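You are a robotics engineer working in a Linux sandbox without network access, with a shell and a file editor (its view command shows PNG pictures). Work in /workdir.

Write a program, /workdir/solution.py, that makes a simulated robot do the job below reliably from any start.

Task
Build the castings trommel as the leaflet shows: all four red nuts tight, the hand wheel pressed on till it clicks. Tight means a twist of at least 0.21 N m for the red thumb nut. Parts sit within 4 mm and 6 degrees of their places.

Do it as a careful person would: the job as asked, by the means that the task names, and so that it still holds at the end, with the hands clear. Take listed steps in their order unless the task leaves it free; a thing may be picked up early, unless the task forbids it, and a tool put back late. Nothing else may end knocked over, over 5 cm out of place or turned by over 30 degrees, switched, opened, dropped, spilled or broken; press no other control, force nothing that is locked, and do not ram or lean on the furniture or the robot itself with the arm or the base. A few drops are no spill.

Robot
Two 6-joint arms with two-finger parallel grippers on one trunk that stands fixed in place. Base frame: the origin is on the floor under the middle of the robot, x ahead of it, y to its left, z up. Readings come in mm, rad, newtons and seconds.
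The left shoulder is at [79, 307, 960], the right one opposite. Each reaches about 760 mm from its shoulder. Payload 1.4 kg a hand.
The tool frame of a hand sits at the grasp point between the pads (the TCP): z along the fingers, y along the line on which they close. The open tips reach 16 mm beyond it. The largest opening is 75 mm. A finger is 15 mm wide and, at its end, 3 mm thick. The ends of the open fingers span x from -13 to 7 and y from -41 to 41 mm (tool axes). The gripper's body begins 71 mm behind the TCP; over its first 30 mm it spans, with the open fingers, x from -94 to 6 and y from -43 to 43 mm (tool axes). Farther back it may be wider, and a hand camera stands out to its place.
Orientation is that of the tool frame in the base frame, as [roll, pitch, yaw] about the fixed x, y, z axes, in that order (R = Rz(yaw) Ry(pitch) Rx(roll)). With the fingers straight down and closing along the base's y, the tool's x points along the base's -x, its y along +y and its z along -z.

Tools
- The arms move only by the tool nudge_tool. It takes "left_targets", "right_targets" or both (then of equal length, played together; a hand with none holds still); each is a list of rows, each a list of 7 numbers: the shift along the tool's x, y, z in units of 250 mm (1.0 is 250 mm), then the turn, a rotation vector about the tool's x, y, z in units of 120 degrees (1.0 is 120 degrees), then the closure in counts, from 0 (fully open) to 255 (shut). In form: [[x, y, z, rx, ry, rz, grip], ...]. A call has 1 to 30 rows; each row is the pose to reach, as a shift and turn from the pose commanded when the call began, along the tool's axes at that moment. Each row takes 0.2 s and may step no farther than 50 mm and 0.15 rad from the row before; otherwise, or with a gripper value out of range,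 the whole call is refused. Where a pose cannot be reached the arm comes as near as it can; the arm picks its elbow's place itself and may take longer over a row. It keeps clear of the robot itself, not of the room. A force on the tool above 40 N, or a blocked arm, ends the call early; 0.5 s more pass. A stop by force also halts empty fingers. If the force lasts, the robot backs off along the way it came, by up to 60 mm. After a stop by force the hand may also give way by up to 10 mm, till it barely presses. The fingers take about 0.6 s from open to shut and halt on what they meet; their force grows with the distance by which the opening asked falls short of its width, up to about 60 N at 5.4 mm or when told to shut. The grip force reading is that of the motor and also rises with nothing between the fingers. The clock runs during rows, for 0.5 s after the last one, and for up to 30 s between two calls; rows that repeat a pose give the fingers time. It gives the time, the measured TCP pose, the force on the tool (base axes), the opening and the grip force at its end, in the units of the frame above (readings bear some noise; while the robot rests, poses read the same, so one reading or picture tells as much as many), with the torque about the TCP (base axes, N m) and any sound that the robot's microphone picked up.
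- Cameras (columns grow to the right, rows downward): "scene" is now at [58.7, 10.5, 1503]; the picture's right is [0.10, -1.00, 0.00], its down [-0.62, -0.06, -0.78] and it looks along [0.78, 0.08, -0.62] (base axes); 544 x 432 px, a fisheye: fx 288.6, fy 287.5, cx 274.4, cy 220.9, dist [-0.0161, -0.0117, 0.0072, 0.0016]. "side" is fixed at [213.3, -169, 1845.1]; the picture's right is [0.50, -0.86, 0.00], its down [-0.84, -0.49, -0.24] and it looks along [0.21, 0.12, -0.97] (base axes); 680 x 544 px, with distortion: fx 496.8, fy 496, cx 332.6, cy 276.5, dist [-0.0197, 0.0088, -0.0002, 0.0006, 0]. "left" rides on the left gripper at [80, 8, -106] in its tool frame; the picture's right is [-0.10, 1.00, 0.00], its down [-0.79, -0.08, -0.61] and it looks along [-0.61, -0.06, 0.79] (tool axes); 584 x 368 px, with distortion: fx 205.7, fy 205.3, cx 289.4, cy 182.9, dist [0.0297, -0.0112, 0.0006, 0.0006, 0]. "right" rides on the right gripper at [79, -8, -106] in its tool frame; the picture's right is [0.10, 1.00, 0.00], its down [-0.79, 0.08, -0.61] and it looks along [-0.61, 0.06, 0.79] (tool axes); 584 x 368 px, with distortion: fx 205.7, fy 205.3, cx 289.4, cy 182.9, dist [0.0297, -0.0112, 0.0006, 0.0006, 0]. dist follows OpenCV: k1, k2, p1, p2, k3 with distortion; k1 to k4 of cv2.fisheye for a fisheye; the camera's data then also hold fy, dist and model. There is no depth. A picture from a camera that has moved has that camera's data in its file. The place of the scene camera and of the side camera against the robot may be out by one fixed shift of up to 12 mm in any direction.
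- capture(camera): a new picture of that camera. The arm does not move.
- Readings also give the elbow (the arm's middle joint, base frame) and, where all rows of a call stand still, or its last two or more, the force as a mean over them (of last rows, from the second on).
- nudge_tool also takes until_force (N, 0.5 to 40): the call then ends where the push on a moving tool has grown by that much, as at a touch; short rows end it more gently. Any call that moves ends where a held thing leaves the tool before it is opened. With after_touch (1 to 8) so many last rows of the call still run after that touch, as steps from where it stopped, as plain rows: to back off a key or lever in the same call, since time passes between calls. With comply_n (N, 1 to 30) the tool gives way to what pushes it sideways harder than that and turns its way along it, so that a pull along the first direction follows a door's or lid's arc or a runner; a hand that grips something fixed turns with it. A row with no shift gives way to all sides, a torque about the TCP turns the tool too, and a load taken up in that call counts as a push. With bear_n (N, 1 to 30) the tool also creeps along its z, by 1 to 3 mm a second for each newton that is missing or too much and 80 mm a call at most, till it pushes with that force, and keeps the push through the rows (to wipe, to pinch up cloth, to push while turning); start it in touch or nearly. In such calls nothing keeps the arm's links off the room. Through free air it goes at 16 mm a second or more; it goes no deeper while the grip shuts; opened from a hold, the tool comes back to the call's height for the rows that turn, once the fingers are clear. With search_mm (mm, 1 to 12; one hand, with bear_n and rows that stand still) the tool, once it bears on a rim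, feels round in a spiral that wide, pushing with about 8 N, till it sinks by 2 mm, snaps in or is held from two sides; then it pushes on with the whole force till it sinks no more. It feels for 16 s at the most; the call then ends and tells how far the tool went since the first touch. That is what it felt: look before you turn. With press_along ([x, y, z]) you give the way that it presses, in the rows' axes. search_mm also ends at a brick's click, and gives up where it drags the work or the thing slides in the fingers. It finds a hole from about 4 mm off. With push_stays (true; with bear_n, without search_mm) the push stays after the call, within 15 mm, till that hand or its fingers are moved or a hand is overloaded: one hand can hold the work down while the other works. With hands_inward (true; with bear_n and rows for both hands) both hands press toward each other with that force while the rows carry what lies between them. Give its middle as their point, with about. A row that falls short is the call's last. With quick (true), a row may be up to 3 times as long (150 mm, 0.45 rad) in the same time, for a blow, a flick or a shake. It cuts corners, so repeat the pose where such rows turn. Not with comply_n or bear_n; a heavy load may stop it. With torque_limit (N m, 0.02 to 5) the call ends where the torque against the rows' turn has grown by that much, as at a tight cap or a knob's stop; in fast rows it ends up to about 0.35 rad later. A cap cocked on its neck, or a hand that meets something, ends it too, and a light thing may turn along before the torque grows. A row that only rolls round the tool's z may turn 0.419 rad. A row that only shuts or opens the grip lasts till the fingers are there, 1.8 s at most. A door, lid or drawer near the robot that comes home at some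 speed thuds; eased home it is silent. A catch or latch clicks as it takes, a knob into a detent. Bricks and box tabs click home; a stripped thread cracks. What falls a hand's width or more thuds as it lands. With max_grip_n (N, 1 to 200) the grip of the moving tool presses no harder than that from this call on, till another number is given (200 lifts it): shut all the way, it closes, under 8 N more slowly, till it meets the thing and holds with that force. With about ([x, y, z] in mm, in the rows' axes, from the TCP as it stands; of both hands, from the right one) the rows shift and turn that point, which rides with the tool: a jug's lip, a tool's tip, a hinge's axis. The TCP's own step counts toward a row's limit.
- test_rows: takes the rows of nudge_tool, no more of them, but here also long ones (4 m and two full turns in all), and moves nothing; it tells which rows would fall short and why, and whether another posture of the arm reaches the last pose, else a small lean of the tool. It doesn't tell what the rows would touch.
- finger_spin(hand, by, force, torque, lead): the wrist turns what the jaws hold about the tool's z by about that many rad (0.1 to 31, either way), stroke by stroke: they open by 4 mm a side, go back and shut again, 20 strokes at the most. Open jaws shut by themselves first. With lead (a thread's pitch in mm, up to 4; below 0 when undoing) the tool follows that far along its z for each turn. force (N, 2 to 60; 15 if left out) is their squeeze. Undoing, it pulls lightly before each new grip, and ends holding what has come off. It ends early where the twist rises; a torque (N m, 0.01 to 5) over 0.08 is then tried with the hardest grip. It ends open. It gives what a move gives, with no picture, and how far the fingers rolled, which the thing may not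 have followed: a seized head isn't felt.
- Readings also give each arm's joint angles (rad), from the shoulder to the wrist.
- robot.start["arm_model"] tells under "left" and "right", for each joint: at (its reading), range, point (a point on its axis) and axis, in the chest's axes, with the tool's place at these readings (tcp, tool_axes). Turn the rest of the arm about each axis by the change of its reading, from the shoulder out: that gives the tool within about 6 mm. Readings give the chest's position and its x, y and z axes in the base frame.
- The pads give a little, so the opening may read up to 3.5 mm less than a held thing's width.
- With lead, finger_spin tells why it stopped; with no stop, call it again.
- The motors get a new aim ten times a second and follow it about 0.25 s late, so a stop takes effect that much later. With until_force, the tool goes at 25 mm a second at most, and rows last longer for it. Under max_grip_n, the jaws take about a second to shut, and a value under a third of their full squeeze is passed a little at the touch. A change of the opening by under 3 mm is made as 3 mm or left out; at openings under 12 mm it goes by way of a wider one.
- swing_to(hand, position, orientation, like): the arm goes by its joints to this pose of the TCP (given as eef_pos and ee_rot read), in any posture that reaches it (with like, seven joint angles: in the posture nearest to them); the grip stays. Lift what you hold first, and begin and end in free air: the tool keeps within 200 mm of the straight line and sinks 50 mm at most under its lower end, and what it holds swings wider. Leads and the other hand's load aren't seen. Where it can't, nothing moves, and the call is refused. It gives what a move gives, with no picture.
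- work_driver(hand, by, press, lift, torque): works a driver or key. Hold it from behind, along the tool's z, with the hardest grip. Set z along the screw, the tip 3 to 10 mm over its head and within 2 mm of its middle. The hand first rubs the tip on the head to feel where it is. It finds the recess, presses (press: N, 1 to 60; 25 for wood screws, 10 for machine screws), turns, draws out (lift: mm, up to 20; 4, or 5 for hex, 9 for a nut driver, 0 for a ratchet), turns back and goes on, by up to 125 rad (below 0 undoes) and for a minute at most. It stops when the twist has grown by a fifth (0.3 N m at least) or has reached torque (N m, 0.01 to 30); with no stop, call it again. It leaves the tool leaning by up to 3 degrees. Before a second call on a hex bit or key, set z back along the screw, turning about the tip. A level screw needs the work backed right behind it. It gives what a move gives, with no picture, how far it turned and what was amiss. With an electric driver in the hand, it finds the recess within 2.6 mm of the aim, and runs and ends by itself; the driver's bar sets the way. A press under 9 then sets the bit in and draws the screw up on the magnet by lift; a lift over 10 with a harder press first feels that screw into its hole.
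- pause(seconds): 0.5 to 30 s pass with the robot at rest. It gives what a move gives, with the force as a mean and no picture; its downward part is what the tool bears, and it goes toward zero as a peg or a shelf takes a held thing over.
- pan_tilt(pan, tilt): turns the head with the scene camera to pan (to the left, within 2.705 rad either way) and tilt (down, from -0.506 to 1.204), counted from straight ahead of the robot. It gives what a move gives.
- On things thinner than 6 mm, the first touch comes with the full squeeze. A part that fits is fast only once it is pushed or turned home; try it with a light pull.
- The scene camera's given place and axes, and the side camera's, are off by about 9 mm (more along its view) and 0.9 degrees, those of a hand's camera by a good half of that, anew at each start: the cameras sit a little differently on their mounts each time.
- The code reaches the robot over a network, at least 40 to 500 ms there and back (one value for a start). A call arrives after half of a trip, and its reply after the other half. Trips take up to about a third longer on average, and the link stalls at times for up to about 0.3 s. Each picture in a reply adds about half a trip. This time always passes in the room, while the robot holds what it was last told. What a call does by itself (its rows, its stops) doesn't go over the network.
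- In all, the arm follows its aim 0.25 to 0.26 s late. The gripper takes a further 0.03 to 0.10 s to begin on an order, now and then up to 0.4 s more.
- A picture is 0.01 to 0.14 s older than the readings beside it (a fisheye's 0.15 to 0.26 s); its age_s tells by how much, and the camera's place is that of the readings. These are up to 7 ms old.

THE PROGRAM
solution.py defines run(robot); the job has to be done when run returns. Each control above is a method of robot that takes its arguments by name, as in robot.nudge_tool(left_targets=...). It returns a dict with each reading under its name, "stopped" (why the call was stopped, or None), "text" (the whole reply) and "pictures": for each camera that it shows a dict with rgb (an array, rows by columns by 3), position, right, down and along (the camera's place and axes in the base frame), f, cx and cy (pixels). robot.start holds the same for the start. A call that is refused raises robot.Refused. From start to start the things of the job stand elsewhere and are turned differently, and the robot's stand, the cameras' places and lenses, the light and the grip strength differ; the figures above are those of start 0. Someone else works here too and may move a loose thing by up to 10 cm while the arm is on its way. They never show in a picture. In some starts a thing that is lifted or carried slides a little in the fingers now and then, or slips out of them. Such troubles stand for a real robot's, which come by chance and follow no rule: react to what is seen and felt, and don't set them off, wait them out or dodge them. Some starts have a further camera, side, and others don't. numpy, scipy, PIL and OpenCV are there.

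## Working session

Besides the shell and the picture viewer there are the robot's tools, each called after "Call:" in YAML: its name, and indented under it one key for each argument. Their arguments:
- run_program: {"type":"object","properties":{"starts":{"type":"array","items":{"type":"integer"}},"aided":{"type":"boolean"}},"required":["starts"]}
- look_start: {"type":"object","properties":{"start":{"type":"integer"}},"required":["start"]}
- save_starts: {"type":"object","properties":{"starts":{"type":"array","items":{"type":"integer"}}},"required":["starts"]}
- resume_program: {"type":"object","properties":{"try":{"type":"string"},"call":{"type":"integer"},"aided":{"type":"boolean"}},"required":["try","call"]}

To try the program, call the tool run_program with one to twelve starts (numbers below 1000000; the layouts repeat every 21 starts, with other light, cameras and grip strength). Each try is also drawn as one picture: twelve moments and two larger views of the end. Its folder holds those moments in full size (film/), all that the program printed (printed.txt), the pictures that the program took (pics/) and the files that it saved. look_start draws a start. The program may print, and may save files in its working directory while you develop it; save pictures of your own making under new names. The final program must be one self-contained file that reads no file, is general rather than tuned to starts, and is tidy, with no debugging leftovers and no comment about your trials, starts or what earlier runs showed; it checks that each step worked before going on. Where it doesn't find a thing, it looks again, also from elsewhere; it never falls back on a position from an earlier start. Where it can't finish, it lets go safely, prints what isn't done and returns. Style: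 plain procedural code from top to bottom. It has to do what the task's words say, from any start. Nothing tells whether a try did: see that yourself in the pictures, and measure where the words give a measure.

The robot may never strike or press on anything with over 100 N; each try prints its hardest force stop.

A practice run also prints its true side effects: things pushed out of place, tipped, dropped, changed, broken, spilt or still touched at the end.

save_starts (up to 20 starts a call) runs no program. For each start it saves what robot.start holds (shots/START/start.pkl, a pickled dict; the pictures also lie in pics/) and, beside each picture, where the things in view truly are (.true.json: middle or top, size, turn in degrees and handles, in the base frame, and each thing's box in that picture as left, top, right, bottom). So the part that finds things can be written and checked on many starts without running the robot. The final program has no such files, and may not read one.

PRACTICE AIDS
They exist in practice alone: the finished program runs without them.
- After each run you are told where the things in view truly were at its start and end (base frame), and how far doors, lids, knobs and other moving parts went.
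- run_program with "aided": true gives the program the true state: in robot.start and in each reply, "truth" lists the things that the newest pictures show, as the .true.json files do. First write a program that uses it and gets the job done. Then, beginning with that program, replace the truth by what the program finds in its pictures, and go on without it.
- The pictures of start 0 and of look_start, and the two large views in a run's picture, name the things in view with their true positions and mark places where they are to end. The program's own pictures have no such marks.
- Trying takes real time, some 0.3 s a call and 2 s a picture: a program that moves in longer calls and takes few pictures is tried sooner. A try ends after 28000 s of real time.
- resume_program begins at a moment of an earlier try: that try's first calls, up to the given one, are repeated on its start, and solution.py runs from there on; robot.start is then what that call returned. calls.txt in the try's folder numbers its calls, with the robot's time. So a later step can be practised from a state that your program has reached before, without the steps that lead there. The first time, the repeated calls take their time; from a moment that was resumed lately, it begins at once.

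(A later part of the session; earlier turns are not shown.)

```bash
cd /workdir && cat src/h_plan.py src/i_look.py
```

```text
# ---------------------------------------------------------------- choosing grasps

DOWN, ACROSS = ry(PI), rz(PI / 2) @ ry(PI)
TILTS = np.arange(-30, 61, 10)


def spins(count):
    return rz(np.arange(count) * 2 * PI / count)


def pinches(frames, width, depth, tilts=TILTS, flips=(0, PI), gap=7.0, cost=0.0, most=16.0, aside=0.0):
    """Grasps that close along each frame's y and come along its z, tilted about y, with the tips at most depth beyond it."""
    return [dict(G=F @ rz(flip) @ ry(-a) @ at(aside, 0, reach - 16), width=width, gap=min(gap, (75 - width) / 2),
                 cost=cost + 0.5 * (a - 0.25) ** 2)
            for F in frames for flip in flips for a in np.multiply(tilts, DEG)
            for reach in [np.clip((depth - 7.5 * abs(np.sin(a)) - aside * np.sin(a)) / max(np.cos(a), 0.1), 2, most)]]


def pan_grasps(half):
    return (pinches([at(0, y, 27) @ ACROSS for y in (-8, 0, 8)], 2 * half, 9, flips=[0])
            + pinches([at(half - 0.9, y, 27) @ ACROSS for y in (-8, 0, 8)], 1.8, 11, cost=0.3)
            + pinches([at(x, 54.1, 27) @ DOWN for x in (-5, 0, 5)], 1.8, 11, cost=0.3)
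            + pinches([at(x * half, 54.1, 27) @ DOWN for x in (-0.4, 0, 0.4)], 1.8, 7, (-50, -40, 35), cost=3)
            + pinches([at(half, 0, 16) @ ry(-PI / 2) @ rz(PI / 2)], 32, 12, (0, 20, 40), cost=3))


NUT_GRASPS = pinches([at(0, 0, 11.5) @ ACROSS], 27.6, 7, np.arange(-10, 56, 5), flips=[0], gap=6)
RING_GRASPS = pinches([at(51, 0, 90) @ ry(-PI / 2) @ rz(PI / 2)], 10, 3.5, np.arange(-20, 21, 10), gap=9)
GRASPS = dict(
    stand=pinches([at(0, 0, 10) @ ACROSS], 30, 4, flips=[0])
    + pinches([at(0, 42, 34) @ ACROSS], 30, 13, cost=3)
    + pinches([at(x, 42, 42) @ DOWN for x in (-8, 8)], 22, 14, np.arange(-40, 71, 10), cost=3.5, most=12),
    nut=NUT_GRASPS + pinches(at(0, 0, 11) @ spins(24)[:4] @ DOWN, 29, 9.5, np.r_[-120:-59:30, 45:136:15], flips=[0], cost=3, most=7)
    + pinches([at(0, 0, 8) @ ry(PI / 2) @ rz(PI / 2)], 16, 5, (-30, 0), cost=4)
    + pinches([at(0, 0, 9.5)], 29, 4.5, (-35, -25, 0, 45), flips=[0], cost=4),
    roller=pinches([at(-15) @ ry(PI / 2) @ rz(PI / 2)], 18, 6.3, flips=[0], gap=6)
    + pinches([DOWN], 36, 16, np.arange(-30, 76, 15), flips=[0], cost=4, most=8),
    post=pinches([at(0, 0, 82) @ DOWN], 18, 20, np.arange(-20, 91, 10), flips=[0], most=12, aside=3)
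    + pinches([at(0, 0, z) @ ry(PI / 2) for z in (60, 80)], 18, 6.5, np.arange(-45, 31, 15), cost=2),
    black_pan=pan_grasps(30), orange_pan=pan_grasps(30), white_pan=pan_grasps(20.5),
    brush=pinches([at(x, 9, 13) @ DOWN for x in (-3, 0, 3)], 22, 6.5)
    + pinches([at(x, y, 8) @ ACROSS for x in (-42.3, 42.3) for y in (-10, -13)], 63.4, 5.5, cost=1.5)
    + pinches([at(0, 4, 8) @ rx(-PI / 2)], 16, 8, np.arange(-20, 61, 20), cost=4),
    drum=RING_GRASPS + pinches([at(0, 0, 188) @ DOWN], 24, 6, flips=[0], gap=9),
    hopper=pinches([at(-8, 0, 112) @ DOWN], 56, 30, np.arange(-90, 91, 15), most=12, gap=9)
    + pinches([at(0, 0, 91) @ rz(a) @ at(24) @ DOWN for a in (PI / 2, -PI / 2)], 60, 30, np.arange(-135, 136, 15), most=12, cost=1.5)
    + pinches([at(-4, 0, z) @ rz(a) @ DOWN for a in (0, PI / 2) for z in (20, 45)], 18, 30, np.arange(-150, 151, 15), most=8, cost=2)
    + pinches(at(-4, 0, 12) @ spins(4) @ DOWN, 18, 30, np.arange(115, 136, 4), flips=[0], most=5, cost=4),
    wheel=pinches([at(0, 0, 20) @ DOWN], 54.4, 12, np.arange(-30, 56, 5), flips=[0], gap=8, most=12))


ALIKE = dict(stand=spins(2), nut=spins(6), roller=np.r_[spins(36), spins(36) @ rx(PI)], drum=spins(36), wheel=spins(24),
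             post=np.r_[spins(24), spins(24) @ at(z=94) @ rx(PI)],
             black_pan=spins(2), orange_pan=spins(2), white_pan=spins(2), brush=spins(1), hopper=spins(1))


def way_back(tools, length=45.0):
    """The way by which open fingers leave a grasp: up and back, square to the line on which they close."""
    way, closing = Z - tools[..., :3, 2], tools[..., :3, 1]
    return length * unit(way - (way * closing).sum(-1, keepdims=True) * closing)


def strain(hand, tools):
    """A cost for each tool pose that grows near the joints' limits, and is endless beyond them."""
    room = joint_room(joints_for(hand, tools))
    return np.where(room > 0.04, 40 * np.maximum(0.3 - room, 0) ** 2, np.inf)


def tool_costs(hand, tools, openings, lift, things, limit=400):
    """A cost for each tool pose from its reach and its room, there, on the way back and when lifted."""
    shape, tools = tools.shape[:-2], tools.reshape(-1, 4, 4)
    openings, back = np.broadcast_to(openings, shape).ravel(), way_back(tools)
    stations = np.array([shifted(tools, by + 0 * back) for by in (0, 0.3 * back, back, 0.5 * lift, lift)])
    costs = strain(hand, stations[::2]).max(0)
    costs[np.argsort(costs)[limit:]] = np.inf
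    for k, station in enumerate(stations):
        alive = np.flatnonzero(costs < np.inf)
        if len(alive):
            gap = clearance(hand, joints_for(hand, station[alive]), openings[alive], things[:len(things) - (k > 2)], alone=True)
            costs[alive] += np.where(gap > 0.3, 0.06 * np.maximum((5, 6, 12, 6, 8)[k] - gap, 0) ** 2 / (1 + k), np.inf)
    return costs.reshape(shape)


def opening_for(grasp, slant):
    return min(grasp['width'] + 2 * grasp['gap'] + 20 * abs(slant), 75)


def pick_costs(hand, thing, T, grasps, slant=0.0):
    """Costs and tool poses for taking the thing at T: rows for its like turns, columns for the grasps."""
    tools = T @ ALIKE[thing['kind']][:, None] @ np.array([g['G'] for g in grasps]) @ at(z=9) @ rx(slant) @ at(z=-9)
    openings = [opening_for(g, slant) for g in grasps]
    costs = tool_costs(hand, tools, openings, 35 * Z, obstacles(thing) + [dict(shape=thing['shape'], T=T)])
    return costs + [g['cost'] for g in grasps] + 12 * abs(slant), tools


def place_costs(hand, thing, goals, lift, grasps):
    """Costs for setting the thing down from goal + lift: rows for the goals, which look alike, columns for the grasps."""
    tools = goals[:, None] @ np.array([g['G'] for g in grasps])
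    overhang = norm((tools[..., :3, 3] - apply(goals, thing['shape']['centre'])[:, None])[..., :2])
    return tool_costs(hand, tools, [g['width'] + 4 for g in grasps], lift, obstacles(thing) + [ROOM]) + np.where(overhang > 85, np.inf, 0)


def best_picks(hand, thing, slants):
    """For each grasp the cost and the tool pose of its best way to take the thing where it is."""
    options = [pick_costs(hand, thing, thing['T'], GRASPS[thing['kind']], slant) for slant in slants]
    costs, tools = (np.concatenate(part) for part in zip(*options))
    return costs.min(0), tools[costs.argmin(0), np.arange(costs.shape[1])]


def loose_parts():
    return [thing for thing in known() if thing['kind'] in GRASPS and not thing['on']]


def under_bed(points, margin):
    """Which points lie where the bed is or is going to pass."""
    beds = np.array([the('bed')['T'], *WORLD['sweep']])
    return np.any([(np.abs(apply(T, points)[..., :2]) < np.add((152, 92), margin)).all(-1) for T in inv(beds)], 0)


def rests_for(thing):
    """The ways to set the thing down: upright and, if it has fallen, lying much as it does or leaning. Upside down it first goes on its side."""
    kind, T = thing['kind'], thing['T']
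    if thing['hand']:
        rests = (np.array(OTHER_RESTS[kind])[:, None] @ ALIKE[kind]).reshape(-1, 4, 4)
        T = rests[(rests[:, 2, :3] @ T[2, :3]).argmax()]
    if kind == 'roller':
        return [pose(T), rx(PI / 2)]
    if T[2, 2] < -0.9:
        return [ry(110 * DEG)]
    return [np.eye(4)] if thing['T'][2, 2] > 0.9 else [np.eye(4), pose(T), LEANING.get(kind, np.eye(4))]


def free_spots(thing, rests, count):
    """Poses in which the thing could rest free on level ground in one of these ways. The roomiest come first."""
    skin, front = skin_of(thing), table_front()
    rests = np.array([at(*-apply(R, thing['shape']['centre'])[:2], -apply(R, thing['shape']['points'])[:, 2].min()) @ R for R in rests])
    x, y, yaw = RANDOM.uniform((front + 20, -500, -PI), (600, 600, PI), (count, 3)).T
    spots = at(x, y, ground_under(np.c_[x, y, 0 * x + TABLE])) @ rz(yaw) @ rests[np.arange(count) % len(rests)]
    points = apply(spots, skin[::3])
    level = np.ptp(ground_under(points + 5 * unit(points - points.mean(1, keepdims=True))), axis=1) == 0
    level &= (points[..., 0].min(1) > front + 10) & ~under_bed(points, 15).any(1)
    spots, points = spots[level], points[level]
    points[..., 2] = np.maximum(points[..., 2], ground_under(points) + 9)
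    parts = [other for other in obstacles(thing)[:-1] if other['kind'] not in LANDMARKS + ('table',)]
    order = np.argsort(-gaps(points, 0.0, parts, 25.0).min(1), kind='stable')
    return spots[order][gaps(points[order], 0.0, obstacles(thing)).min(1) > 8]


def stopover(thing, picks, places):
    """The best (cost, hand, grasp number, spot) for setting the thing down where a hand can take it on to its place."""
    kind, spots = thing['kind'], free_spots(thing, rests_for(thing), 2000)[:400]
    grasps, turns = GRASPS[kind], ALIKE[kind][::max(len(ALIKE[kind]) // 12, 1)]
    legs = [[(hand, k, costs[k]) for hand, costs in zip(WORLD['hands'], leg) for k in [np.argsort(costs)[:min(14, (costs < np.inf).sum())]]
             if len(k)] for leg in (picks, places)]
    if not (legs[0] and legs[1] and len(spots)):
        return np.inf, None, None, None
    rough = sum(np.min([(strain(hand, spots[:, None, None] @ turns[:, None] @ np.array([grasps[i]['G'] for i in k])) + costs).min((1, 2))
                        for hand, k, costs in leg], 0) for leg in legs)
    best, order = (np.inf, None, None, None), np.argsort(rough)
    upright = spots[order, 2, 2].round(2)
    for n in np.concatenate([order[upright == rest][:20] for rest in np.unique(upright)[::-1]]):
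        if rough[n] < best[0] - 0.5:
            first, second = (min(((pick_costs(hand, thing, spots[n], [grasps[i] for i in k])[0].min(0) + costs, hand, k)
                                  for hand, k, costs in leg), key=lambda option: option[0].min()) for leg in legs)
            option = (first[0].min() + second[0].min(), first[1], first[2][first[0].argmin()], spots[n])
            best = min(best, option, key=lambda option: option[0])
    return best


def handiest_spot(hand, thing, G, width):
    """A free spot within easy reach where the hand can set the thing down that it holds in this grasp, if need be just as it is turned."""
    for rests in (rests_for(thing), [pose(thing['T'])]):
        spots = free_spots(thing, rests, 6000)
        costs = place_costs(hand, thing, at(z=1) @ spots, 31 * Z, [dict(G=G, width=width + 8)])[:, 0] + 2 * norm(spots[:, :3, 2] - Z)
        costs += np.abs(norm(spots[:, :2, 3] - hand['shoulder'][:2]) - 390) / 150 + np.linspace(0, 1.4, len(spots)) ** 2
        if costs.min(initial=np.inf) < np.inf:
            return spots[costs.argmin()]
    raise RuntimeError('there is no free spot for the ' + thing['kind'])


def righting_costs(thing, places):
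    """No cost for the grasps that cannot take a fallen thing to its place but can stand it up, endless ones for the rest."""
    kind = thing['kind']
    tools = LEANING.get(kind, np.eye(4)) @ ALIKE[kind][:, None] @ np.array([grasp['G'] for grasp in GRASPS[kind]])
    return np.where((tools[..., 2, 2].min(0) < -0.65) & (places == np.inf) & (thing['T'][2, 2] < 0.9), 0, np.inf)


def whim(shape):
    """Chance costs, so that a step that keeps going wrong is tried in another way."""
    return RANDOM.uniform(0, 0.8, shape) * max(WORLD['setbacks'] - 1, 0)


def plan_transfer(thing, places):
    """Which hand takes the thing and how, and where it first sets it down if no grasp serves at both ends. None if it cannot be taken."""
    grasps, hands = GRASPS[thing['kind']], WORLD['hands']
    for slants in [[0]] + [[0, 0.2, -0.2, 0.4, -0.4]] * (thing['kind'] not in ROUND):
        picks, tools = (np.array(part) for part in zip(*[best_picks(hand, thing, slants) for hand in hands]))
        picks += whim(picks.shape)
        h, k = np.unravel_index((picks + np.minimum(places, 30)).argmin(), picks.shape)
        best = (picks[h, k] + places[h, k], hands[h], k, None)
        if best[0] < 4:
            break
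    if picks.min() == np.inf:
        return None
    for bound, onward in ((6, places), (100, righting_costs(thing, places))):
        if best[0] > bound:
            cost, *rest = stopover(thing, picks, onward)
            best = min(best, (cost + 4, *rest), key=lambda option: option[0])
    cost, hand, k, spot = best
    note('plan ' + thing['kind'], hand=hand['name'], cost=cost, k=k, spot=spot is not None)
    tool, like = inv(thing['T']) @ tools[int(hand is hands[1]), k], ALIKE[thing['kind']] @ grasps[k]['G']
    G = like[(like[:, :3, :3] * tool[:3, :3]).sum((1, 2)).argmax()]
    return dict(grasps[k], hand=hand, tool=tool, G=G, opening=opening_for(grasps[k], angle(G[:3, 1], tool[:3, 1])),
                spot=spot if cost < np.inf else handiest_spot(hand, thing, G, grasps[k]['width']))


def blocker_of(thing):
    """The loose part that keeps both hands from the thing."""
    for other in sorted(loose_parts(), key=lambda other: norm(centre_of(other) - centre_of(thing)))[1:7]:
        other['found'] = False
        freed = any(best_picks(hand, thing, [0])[0].min() < np.inf for hand in WORLD['hands'])
        other['found'] = True
        if freed:
            return other
    thing['found'] = False
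    raise RuntimeError('no hand can take the ' + thing['kind'])


# ---------------------------------------------------------------- looking

KIT = ['drum', 'orange_pan', 'black_pan', 'wheel', 'brush'] + ['roller'] * 4 + ['nut'] * 4 + ['post'] * 2 + ['white_pan', 'hopper', 'stand', 'stand']
NUDGED = spread(2, 2, 1, 2, 2, 3)


def snapshot(camera):
    return dict(make_view(call('capture', camera=camera['name'])['pictures'][camera['name']]), camera=camera, T=camera['T'])


def look(camera, target=None):
    """Takes a picture and learns how the camera sits from the fingers and the landmarks, or the one by the target. Returns the view."""
    view, hand = snapshot(camera), camera['hand']
    if hand and not hand['holds'] and hand['width'] > 30 and hand['looks'] < 7:
        measure(view, hand['parts'][:2], 0.5, rough=3)
        hand['looks'] += 1
    marks = [thing for thing in things_of(*LANDMARKS) if in_picture(view, pixels(view, apply(thing['T'], skin_of(thing)))).mean() > 0.15
             and thing['found'] and not (hand and norm(centre_of(thing) - camera['T'][:3, 3]) > 560)]
    if marks and min(np.trace(doubt(thing, camera)[:3, :3]) for thing in marks) > 4 ** 2:
        measure(view, marks, 0.25, rough=8)
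    if target and ground_under(centre_of(target)) > TABLE + BOARD:
        marks = things_of('bed')
    for thing in marks[::-1]:
        measure(view, [thing], 0.3, rough=1.5 if thing['kind'] == 'bed' else 3)
    return view


def look_from_above(hand, bearing, reach, tilt=0.0, roll=0.0):
    q = plain_joints(hand, at(*hand['shoulder']) @ rz(bearing) @ at(reach, 0, 45) @ ry(PI - tilt) @ rz(roll))
    travel(hand, np.clip(q, LOWEST + 0.05, HIGHEST - 0.05), 75.0)
    keep_view(look(hand['camera']))


def survey(hand):
    """Looks at the bed and at the hand's own side of the table from several places."""
    side, to_bed = hand['side'], the('bed')['T'][:3, 3] - hand['shoulder']
    park(other_hand(hand))
    for place in ((np.arctan2(to_bed[1], to_bed[0]), 350), (0, 450, 0.26, 0.5 * side), (0.55 * side, 380, 0.1, -0.4 * side), (0.15 * side, 250)):
        look_from_above(hand, *place)


def fresh_clues():
    for view in WORLD['views']:
        view['T'] = the('bed')['T'] @ view['from_bed'] if view['camera']['hand'] else view['camera']['T']
    return [clues(view) for view in WORLD['views']]


def find_in_holder(thing):
    """Looks for a roller in the cradles, or a post on the pegs."""
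    holders = dict(roller=[the('left_board')['T'] @ at(*p, 29) @ ry(PI / 2) for p in CRADLES],
                   post=[the('right_board')['T'] @ at(*p, BOARD) for p in POST_PEGS])
    for T in holders.get(thing['kind'], []):
        if all(norm(other['T'][:3, 3] - T[:3, 3]) > 15 for other in known()):
            T, C, fit = examine(thing['shape'], T, spread(2, 2, 1, 2, 2, 2), WORLD['views'])
            if fit > 0.28:
                suppose(thing, T, C + spread(1, 1, 1, 1, 1, 1), the('bed'))
                return True
    return False


def wake_up(robot):
    """Starts with nothing known, lifts the arms out of the way and turns the head to the table."""
    WORLD.update(robot=robot, P=np.zeros((0, 0)), blocks=[], things=[], hands=[], views=[], sweep=[], clicks=0, setbacks=0)
    add_hands(robot.start)
    for kind in ['table', 'leaflet', *LANDMARKS] + KIT:
        add_thing(kind)
    for hand in WORLD['hands']:
        follow(hand, spaced(hand, [hand['q'], np.r_[hand['q'][0], PARKED[1:]], parking(hand)], 40))
    call('pan_tilt', pan=0.1, tilt=1.05)
    call('pause', seconds=0.5)
    WORLD['head'] = add_camera('scene', make_view(call('capture', camera='scene')['pictures']['scene'])['T'], spread(7, 7, 10, 0.6, 0.6, 0.6))


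def head_view():
    """Takes the arms out of the way and begins the kept views anew with one from the head."""
    for hand in WORLD['hands']:
        park(hand)
    WORLD['views'] = []
    keep_view(snapshot(WORLD['head']))
    return WORLD['views'][0]


def find_landmarks():
    """Finds the table, the bed, the boards and the leaflet from the head, and makes sure of them with the hands' cameras."""
    view, bed = head_view(), the('bed')
    for thing in WORLD['things']:
        thing['found'] = False
    find_table(view)
    measure(view, things_of('table'), 0.05, rough=8)
    seen = [clues(view)]
    if not (find(bed, seen, (table_front() + 250, 50, 0), (200, 400, PI), 0.1) or find(bed, seen, (500, 50, 0), (300, 600, PI), 0.06)):
        raise RuntimeError('the bed was not found')
    find_boards(seen)
    find(the('leaflet'), seen, (table_front() + 420, bed['T'][1, 3], 0), (120, 300, 0.3), 0.07)
    for thing in WORLD['things']:
        thing['found'] |= bool(thing['on'])
        if thing['found'] and thing['kind'] in LANDMARKS:
            measure(view, [thing], 0.25, rough=2)
    for least in (0.33, 0.28, 0.2):
        for hand in WORLD['hands'][::-1]:
            survey(hand)
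        all_clues = fresh_clues()
        tell_ends_apart()
        for board in things_of(*BOARDS):
            note('board', fit=100 * fit_at(board, board['T']))
            board['found'] = board['found'] and fit_at(board, board['T']) > least
        if all(board['found'] for board in things_of(*BOARDS)):
            return all_clues
        find_boards(fresh_clues())
    raise RuntimeError('the two boards were not found')


def search(thing, all_clues, reaches, least=0.16):
    """Searches ever farther round the place where the thing was last seen, or round its board. Tells whether it was found."""
    board = the('left_board' if thing['kind'] in ('drum', 'hopper', 'stand', 'roller') else 'right_board')
    if not thing['T'][:3, 3].any():
        thing['T'] = thing['local'] = at(40) @ board['T']
        reaches = reaches[-1:]
    return find_in_holder(thing) or any(find(thing, all_clues, centre_of(thing) * [1, 1, 0], (reach, reach, PI), least) for reach in reaches)


def take_stock():
    """Finds the bed and all the parts."""
    all_clues = find_landmarks()
    for thing in things_of(*dict.fromkeys(KIT)):
        if not thing['found']:
            search(thing, all_clues, (55, 280))


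def find_again(thing):
    """Searches new pictures for a thing that is not where it was: from above its last place, then from all round."""
    thing['found'], last = False, centre_of(thing)
    near, far = sorted(WORLD['hands'], key=lambda hand: norm(last - hand['shoulder']))
    x, y, _ = last - near['shoulder']
    measure(head_view(), things_of('bed'), 0.25, rough=2)
    for roll in RANDOM.uniform((-0.8, 0.2), (-0.2, 0.8)):
        look_from_above(near, np.arctan2(y, x), np.clip(np.hypot(x, y) - 70, 230, 450), np.hypot(x, y) / 2500, roll)
    for hand, reaches, least in ((None, [115], 0.18), (near, [115, 300], 0.16), (far, [115, 300, 600], 0.12)):
        if hand:
            survey(hand)
        if search(thing, fresh_clues(), reaches, least):
            return
    raise RuntimeError('the ' + thing['kind'] + ' was not found')


def onlooker(hand, point, axis, unlike):
    """Takes a free hand to where its camera sees this point, from another side of the axis than unlike. Tells whether it got there."""
    other, count = other_hand(hand), 2500
    bearing, tilt, roll, u, v, distance = RANDOM.uniform((-PI, 0, -PI, -0.7, -0.65, 150), (PI, 1.5, PI, 0.7, -0.2, 330), (count, 6)).T
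    tools = rz(bearing) @ ry(PI - tilt) @ rz(roll)
    sights = ((tools @ hand['camera']['local'])[:, :3, :3] @ unit(np.c_[u, v, np.ones(count)])[..., None])[..., 0]
    eyes = point - distance[:, None] * sights
    q = joints_for(hand, shifted(tools, eyes - (tools @ hand['camera']['local'])[:, :3, 3]))
    alike = unit(np.cross(sights, axis)) @ unit(np.cross(point - unlike['T'][:3, 3], axis))
    costs = distance / 100 + 1.5 * alike ** 2 + 3 * (sights @ axis + 0.45 * axis[2]) ** 2 + np.where(joint_room(q) > 0.1, 0, np.inf)
    balls, things = balls_of(other, other['q'][None], other['width'])[0], known() + [ROOM]
    screens = [thing for thing in obstacles() if norm(centre_of(thing) - point) > 10]
    for k in np.argsort(costs)[:min(150, np.isfinite(costs).sum())]:
        line = eyes[k] + np.arange(0, distance[k] - 25, 5)[:, None] * sights[k]
        if (gaps(line, 0.0, screens).min() > 6 and (norm(line[:, None] - balls) - RADII).min() > 6
                and clearance(hand, q[k][None], 50.0, things)[0] > 28):
            try:
                travel(hand, q[k], 50.0)
            except RuntimeError:
                break
            return True
    return False


def sight(hand, thing, loose=NUDGED, least=0.33):
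    """Measures a thing that is not held with the hand's camera. Tells whether it is there."""
    thing['found'] = True
    there = measure(look(hand['camera'], thing), [thing], least, loose)['good']
    thing['found'] = there or bool(thing['on']) or thing['kind'] in LANDMARKS
    return there


def inspect(thing):
    """Takes a close look at a thing from a new side. Tells whether it is there."""
    for hand in sorted(WORLD['hands'], key=lambda hand: norm(hand['T'][:3, 3] - centre_of(thing))):
        thing['found'] = True
        park(other_hand(hand))
        if onlooker(hand, centre_of(thing), Z, hand['camera']) and sight(hand, thing, 2 * NUDGED):
            return True
    thing['found'] = bool(thing['on'])
    return False


def mind_tall_things():
    """Checks from the head that the tall loose things, which an arm could knock over, still stand where they did."""
    tall = [thing for thing in things_of('drum', 'hopper') if not thing['on']]
    view = tall and snapshot(WORLD['head'])
    balls = np.concatenate([balls_of(hand, hand['q'][None], hand['width']) for hand in WORLD['hands']])
    for thing in tall:
        centre = centre_of(thing)
        hidden = (norm(np.cross(balls - centre, unit(view['T'][:3, 3] - centre))) - RADII).min() < 25
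        score = match(view, [thing], known(), centre, doubt(thing, WORLD['head']) + NUDGED, 1, 200)['score']
        note('tall', kind=thing['kind'], hidden=hidden, score=score)
        if not thing['found'] or (score < 0.28 and not hidden and is_tall(thing)):
            find_again(thing)


def mind_landmarks():
    """Checks from the head that the bed and the boards lie where they did, and takes stock anew if not."""
    view = head_view()
    if not all(thing['found'] and measure(view, [thing], 0.25, rough=3)['good'] for thing in things_of(*LANDMARKS)):
        take_stock()
```

```bash
cd /workdir && cat src/j_act.py
```

```text
# ---------------------------------------------------------------- taking and setting

PADS = 9 * Z
# A roller is between its cheeks well before its axle, this high over its place, meets their slots.
AXLE_ENTRY = 11.5


def in_fingers(thing, hand, slide, turn):
    """The covariance of a held thing that may slide and turn between the pads."""
    A = recentre(apply(hand['T'], PADS), centre_of(thing))
    return A @ turned(spread(slide, min(0.4 * slide, 0.5), slide, min(turn, 1.0), turn, min(turn, 1.0)), hand['T']) @ A.T


def take_hold(thing, hand, G):
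    """The fingers have shut on the thing, which squares it to their pads."""
    free = np.array([1, 0, 1, 0, 1, 0])
    A = recentre(apply(hand['T'], PADS), centre_of(thing)) @ np.kron(np.eye(2), hand['T'][:3, :3])
    T = hand['T'] @ twist(free * twist_of(inv(hand['T']) @ thing['T'] @ G, PADS), PADS) @ inv(G)
    suppose(thing, T, in_fingers(thing, hand, 1.0, 1.2), thing, hand, A * free @ inv(A))
    hand.update(holds=thing, grip=hand['width'])


def reach_for(hand, thing, grasp, opening):
    """Puts the open fingers round the thing, with the tool at this pose in the thing's frame."""
    tool = thing['T'] @ grasp
    travel(hand, joints_for(hand, shifted(tool, way_back(tool))), opening)
    for leeway in (1, 1.2, 1.5):
        if not sight(hand, thing, least=0.31 - 0.035 * WORLD['setbacks']):
            raise RuntimeError('the ' + thing['kind'] + ' is not where it was')
        level_out(thing)
        tool = thing['T'] @ grasp
        approach(hand, tool, way_back(tool, 20), 20)
        approach(hand, tool, way_back(tool, 20))
        note('at grasp', miss=(inv(tool) @ hand['T'])[:3, 3])
        if (np.abs(inv(tool) @ hand['T'])[:3, 3] < leeway * np.array([4.5, 3.5, 4])).all():
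            return
        glide(hand, shifted(hand['T'], way_back(tool)))
    raise RuntimeError('the fingers do not get round the ' + thing['kind'])


def pick_up(thing, plan):
    hand = plan['hand']
    park(other_hand(hand))
    reach_for(hand, thing, plan['tool'], plan['opening'])
    set_fingers(hand, SHUT, max_grip_n=200)
    note('shut', width=hand['width'], due=plan['width'])
    if abs(hand['width'] + 1 - plan['width']) < 4:
        take_hold(thing, hand, plan['G'])
        skin, start = apply(thing['T'], skin_of(thing)), hand['T']
        lift = next((h for h in (40, 70, 100) if gaps(skin + h * Z, 0.0, things_of(*LANDMARKS)).min() > 4), 140)
        glide(hand, shifted(start, lift * Z), 8)
        note('lifted', short=lift - (hand['T'] - start)[2, 3])
        if (hand['T'] - start)[2, 3] > lift - 20:
            return
        glide(hand, start, 8)
    open_up(hand)
    thing['found'] = False
    raise RuntimeError('the fingers did not lift the ' + thing['kind'])


def open_up(hand):
    """Eases the arm, opens the fingers as far as there is room and draws them back."""
    thing, hand['holds'] = hand['holds'], None
    openings = np.minimum(hand['width'] + np.array([15, 12, 9, 7]), 75)
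    room = clearance(hand, np.array([hand['q']] * 4), openings, obstacles(), alone=True)
    rows = rows_to(hand['aim'], [between(hand['aim'], plain_pose(hand, hand['q']), share) for share in (0.35, 0.6, 0.72, 0.72, 0.72, 0.72)])
    opening = openings[np.minimum(room, min(room.max() - 0.3, 3)).argmax()]
    if thing:
        suppose(thing, thing['T'], spread(1, 1, 1.5, 1.5, 1.5, 1.5), thing)
    play([(hand, rows, np.r_[np.full(len(rows) - 3, hand['opening']), np.full(3, opening)])])
    clear = shifted(hand['T'], way_back(hand['T']))
    if not glide(hand, clear):
        glide(hand, clear)


def watch(thing, view):
    """Tells from the view of the hand that holds it whether the thing has slid in the fingers, or swung down."""
    hand, scene = thing['hand'], [other for other in scene_of(view['camera']) if other is not thing]
    pivot, options = hand['T'] @ at(*PADS), []
    for swing, slide, turn in [(0, 0.2, 0.3)] + [(a, 3.5, 8) for a in np.arange(-4, 5) * 16 * DEG]:
        trial = dict(thing, T=pivot @ ry(swing) @ inv(pivot) @ thing['T'])
        if abs(swing) < 20 * DEG or centre_of(trial)[2] < centre_of(thing)[2] - 4:
            fit = match(view, [trial], scene + [trial], centre_of(trial), doubt(thing, view['camera']) + in_fingers(trial, hand, slide, turn), 2, 200)
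            T = twist(fit['d'], fit['centre']) @ trial['T']
            nearer = np.ptp(norm(np.array([pivot, T @ inv(thing['T']) @ pivot])[:, :3, 3] - view['T'][:3, 3]))
            unlikely = 0.07 * (slide > 1) + 0.15 * min(norm(logr(T @ inv(thing['T']))), 0.5) + 0.02 * max(nearer - 2.5, 0)
            options.append((fit['score'] - unlikely, T))
    best = max(options, key=lambda option: option[0])
    note('watch', s=np.array([o[0] for o in options]) * 100, moved=twist_of(inv(hand['T']) @ best[1] @ inv(thing['T']) @ hand['T'], PADS) / [1, 1, 1, DEG, DEG, DEG], slid=best is not options[0])
    slid = best is not options[0] and best[0] > 0.24
    if slid:
        suppose(thing, best[1], in_fingers(thing, hand, 1.5, 2.5), hand, hand)
    return slid


def tool_at(thing, goal, height):
    """The pose of the tool that holds the thing this high over its place."""
    return goal['base']['T'] @ at(z=height) @ goal['place'] @ inv(thing['local'])


def offset_of(thing, goal):
    return (inv(goal['base']['T']) @ thing['T'] - goal['place'])[:3, 3]


def like_places(thing, goal):
    return goal['place'] @ (spins(24) if thing['kind'] == 'nut' else ALIKE[thing['kind']])


def axis_of(goal):
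    return goal['base']['T'][:3, 2]


def misfit(thing, goal):
    """How far the thing is from its place: the shift of its middle and its turn."""
    places = goal['base']['T'] @ like_places(thing, goal)
    nearest = places[(places[:, :3, :3] * thing['T'][:3, :3]).sum((1, 2)).argmax()]
    turn = angle(nearest[:3, 2], thing['T'][:3, 2]) if thing['kind'] in ROUND else norm(logr(thing['T'] @ inv(nearest)))
    return centre_of(thing) - apply(nearest, thing['shape']['centre']), turn


def bring_over(thing, goal):
    """Carries the held thing to a little over its place. Returns the goal, turned as the grasp suits it."""
    hand, height = thing['hand'], goal['entry'] + 22
    for _ in range(3):
        places, grasp = like_places(thing, goal), dict(G=inv(thing['local']), width=hand['width'])
        costs = sum(np.minimum(place_costs(hand, thing, goal['base']['T'] @ at(z=slack) @ places, axis_of(goal) * (height - slack), [grasp]), 100)
                    for slack in (0, 3))
        if costs.min() >= 200:
            break
        goal = dict(goal, place=places[costs.argmin()])
        travel(hand, joints_for(hand, tool_at(thing, goal, height)))
        view = look(hand['camera'], goal['base'])
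        watch(thing, view)
        measure(view, [thing], 0.3)
        if misfit(thing, goal)[1] < 10 * DEG:
            return goal
    raise RuntimeError('the ' + thing['kind'] + ' has swung too far in the fingers')


def rub(hand, tool, axis, length, width, force, turn=0.0, count=27):
    """Presses against the axis and rubs to and fro about this tool pose, in strokes along the way that the arm gives most."""
    J = np.cross(axis, jacobian(hand, hand['q'])[:3].T)
    across, k = np.linalg.eigh(J.T / STIFFNESS @ J)[1][:, -1] * RANDOM.choice([1, -1]), np.arange(count) + 1
    shifts = np.outer(length * np.sin(k * PI / 3), np.cross(axis, across)) + np.outer(np.linspace(-width, width, count), across)
    poses = [twist(np.r_[shift, axis * turn * np.sin(n * PI / 4.5)], tool[:3, 3]) @ tool for n, shift in zip(k, shifts)]
    follow(hand, leading(hand, poses + [tool, shifted(tool, -0.5 * axis)], -force * axis))


def look_on(thing, goal, elsewhere=False):
    """Measures the held thing against its place with the camera of the other hand, if that is free."""
    hand, base = thing['hand'], goal['base']
    helper, height = other_hand(hand), apply(goal['place'], thing['shape']['corners'])[:, 2].min() + goal['entry'] + 3
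    if helper['opening'] == SHUT:
        return
    if elsewhere or is_parked(helper):
        point = apply(base['T'], np.r_[goal['place'][:2, 3], height])
        onlooker(helper, point, axis_of(goal), (hand if is_parked(helper) else helper)['camera'])
    if not is_parked(helper):
        view = look(helper['camera'], base)
        if base['on']:
            measure(view, [base], 0.3, NUDGED / 4)
        near, far = in_fingers(thing, hand, 1.0, 1.5), spread(5, 5, 4, 3, 3, 3)
        scores = [match(view, [thing], scene_of(helper['camera']), centre_of(thing), doubt(thing, helper['camera']) + C)['score'] for C in (near, far)]
        note('look on', s=np.array(scores) * 100)
        measure(view, [thing], 0.3, far if scores[1] > scores[0] + 0.15 else near)


def is_in(thing, goal, height):
    offset = offset_of(thing, goal)
    return offset[2] < height and norm(offset[:2]) < (height + 2 if thing['kind'] in PANS else 8)


def seat(thing, goal):
    """Lowers the held thing the rest of the way, and shakes it down where it sticks. Tells whether it could be lowered."""
    hand, axis = thing['hand'], axis_of(goal)
    if other_hand(hand)['opening'] != SHUT:
        park(other_hand(hand))
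    glide(hand, tool_at(thing, goal, 0), 7, -2 * axis)
    note('down', off=offset_of(thing, goal))
    if thing['kind'] in ('nut', 'hopper') and not is_in(thing, goal, 0.4 * goal['entry']):
        return False
    for force in (3, 4, 7):
        height = offset_of(thing, goal)[2]
        if height > 0.3 + 0.4 * force:
            rub(hand, tool_at(thing, goal, min(height / 2, 3)), axis, 2 + force, force / 2, force, 3 * DEG, 18)
            note('shaken', off=offset_of(thing, goal))
    return True


def enter(thing, goal):
    """Sets the held thing onto its stud or into its socket: by sight, then by trying round about and rubbing on the rim."""
    hand, kind, axis, entry = thing['hand'], thing['kind'], axis_of(goal), goal['entry']
    hidden, lowest = kind in ('nut', 'post', 'hopper'), (AXLE_ENTRY if kind == 'roller' else entry) - 1.5
    for attempt in range(11):
        approach(hand, tool_at(thing, goal, entry - 1.5), 12 * axis, 7.5)
        view = look(hand['camera'], goal['base'])
        if watch(thing, view):
            measure(view, [thing], 0.3)
        if attempt or hidden:
            look_on(thing, goal, elsewhere=attempt + hidden in (2, 5, 8))
        note('hover', off=offset_of(thing, goal) - entry * Z, attempt=attempt)
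        aside = (attempt > 1) * (1 + 0.2 * attempt) * (goal['base']['T'] @ rz(2.4 * attempt))[:3, 0]
        if not approach(hand, shifted(tool_at(thing, goal, lowest), aside), (entry + 9.5 - lowest) * axis, stride=5, force=-2.5 * axis):
            break
        note('peck', off=offset_of(thing, goal) - entry * Z)
        # A pan droops in the fingers and can be let go safely, so it is trusted more with each attempt.
        height, inside = offset_of(thing, goal)[2], max(lowest - 2.5, 2.5) + attempt * (kind in PANS)
        if height > inside:
            size = 1.5 if attempt or hidden else 1.0
            rub(hand, tool_at(thing, goal, height), axis, 4.5 * size, 2 * size, 2.5, 3 * DEG * (kind in PANS))
            note('rub', off=offset_of(thing, goal) - entry * Z)
        if is_in(thing, goal, inside) and seat(thing, goal) and is_in(thing, goal, inside):
            return
    raise RuntimeError('the ' + kind + ' does not go in')


def set_down(thing, spot):
    """Sets the held thing down on a free spot."""
    hand, table = thing['hand'], the('table')
    goal = bring_over(thing, dict(base=table, place=inv(table['T']) @ spot, entry=9))
    approach(hand, tool_at(thing, goal, -1), 25 * Z, stride=6, force=-2 * Z)
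    open_up(hand)
    if spot[2, 2] < 0.99 or not sight(hand, thing):
        find_again(thing)


def set_aside(thing):
    plan = plan_transfer(thing, np.full((2, len(GRASPS[thing['kind']])), np.inf))
    if not plan:
        thing['found'] = False
        raise RuntimeError('no hand can take the ' + thing['kind'] + ' out of the way')
    pick_up(thing, plan)
    set_down(thing, plan['spot'])


def fetch(thing, goal):
    """Takes the thing in a grasp with which it can go to its place, by way of a free spot if need be."""
    for _ in range(5):
        if not thing['found']:
            find_again(thing)
        goals, lift = goal['base']['T'] @ at(z=1) @ like_places(thing, goal), axis_of(goal) * (goal['entry'] + 22)
        plan = plan_transfer(thing, np.array([place_costs(hand, thing, goals, lift, GRASPS[thing['kind']]).min(0) for hand in WORLD['hands']]))
        if not plan:
            set_aside(blocker_of(thing))
            continue
        pick_up(thing, plan)
        if plan['spot'] is None:
            return
        set_down(thing, plan['spot'])
    raise RuntimeError('the ' + thing['kind'] + ' could not be brought within reach')


def in_place(thing, goal):
    shift, turn = misfit(thing, goal)
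    note('misfit ' + thing['kind'], found=thing['found'], shift=shift @ the('bed')['T'][:3, :3], turn=turn / DEG)
    if thing['kind'] == 'brush':
        # Its bristles blur the measure. The rods guide it, and the height of its nuts is checked later.
        shift, turn = shift / 2, turn / 2
    return norm(shift) < (3.3 if thing['kind'] in PANS else 4.2) and shift[2] < 2.4 and turn < 3 * DEG + 1.2 / thing['shape']['radius']


def check_place(hand, thing, goal):
    if not (sight(hand, thing) and in_place(thing, goal) or any(inspect(thing) and in_place(thing, goal) for _ in range(2))):
        raise RuntimeError('the ' + thing['kind'] + ' does not sit in its place')


def mount(thing, goal):
    """Takes the thing to its place and checks that it sits there."""
    fetch(thing, goal)
    hand, goal = thing['hand'], bring_over(thing, goal)
    enter(thing, goal)
    open_up(hand)
    check_place(hand, thing, goal)
    suppose(thing, thing['T'], np.zeros((6, 6)), thing, goal['base'])
```

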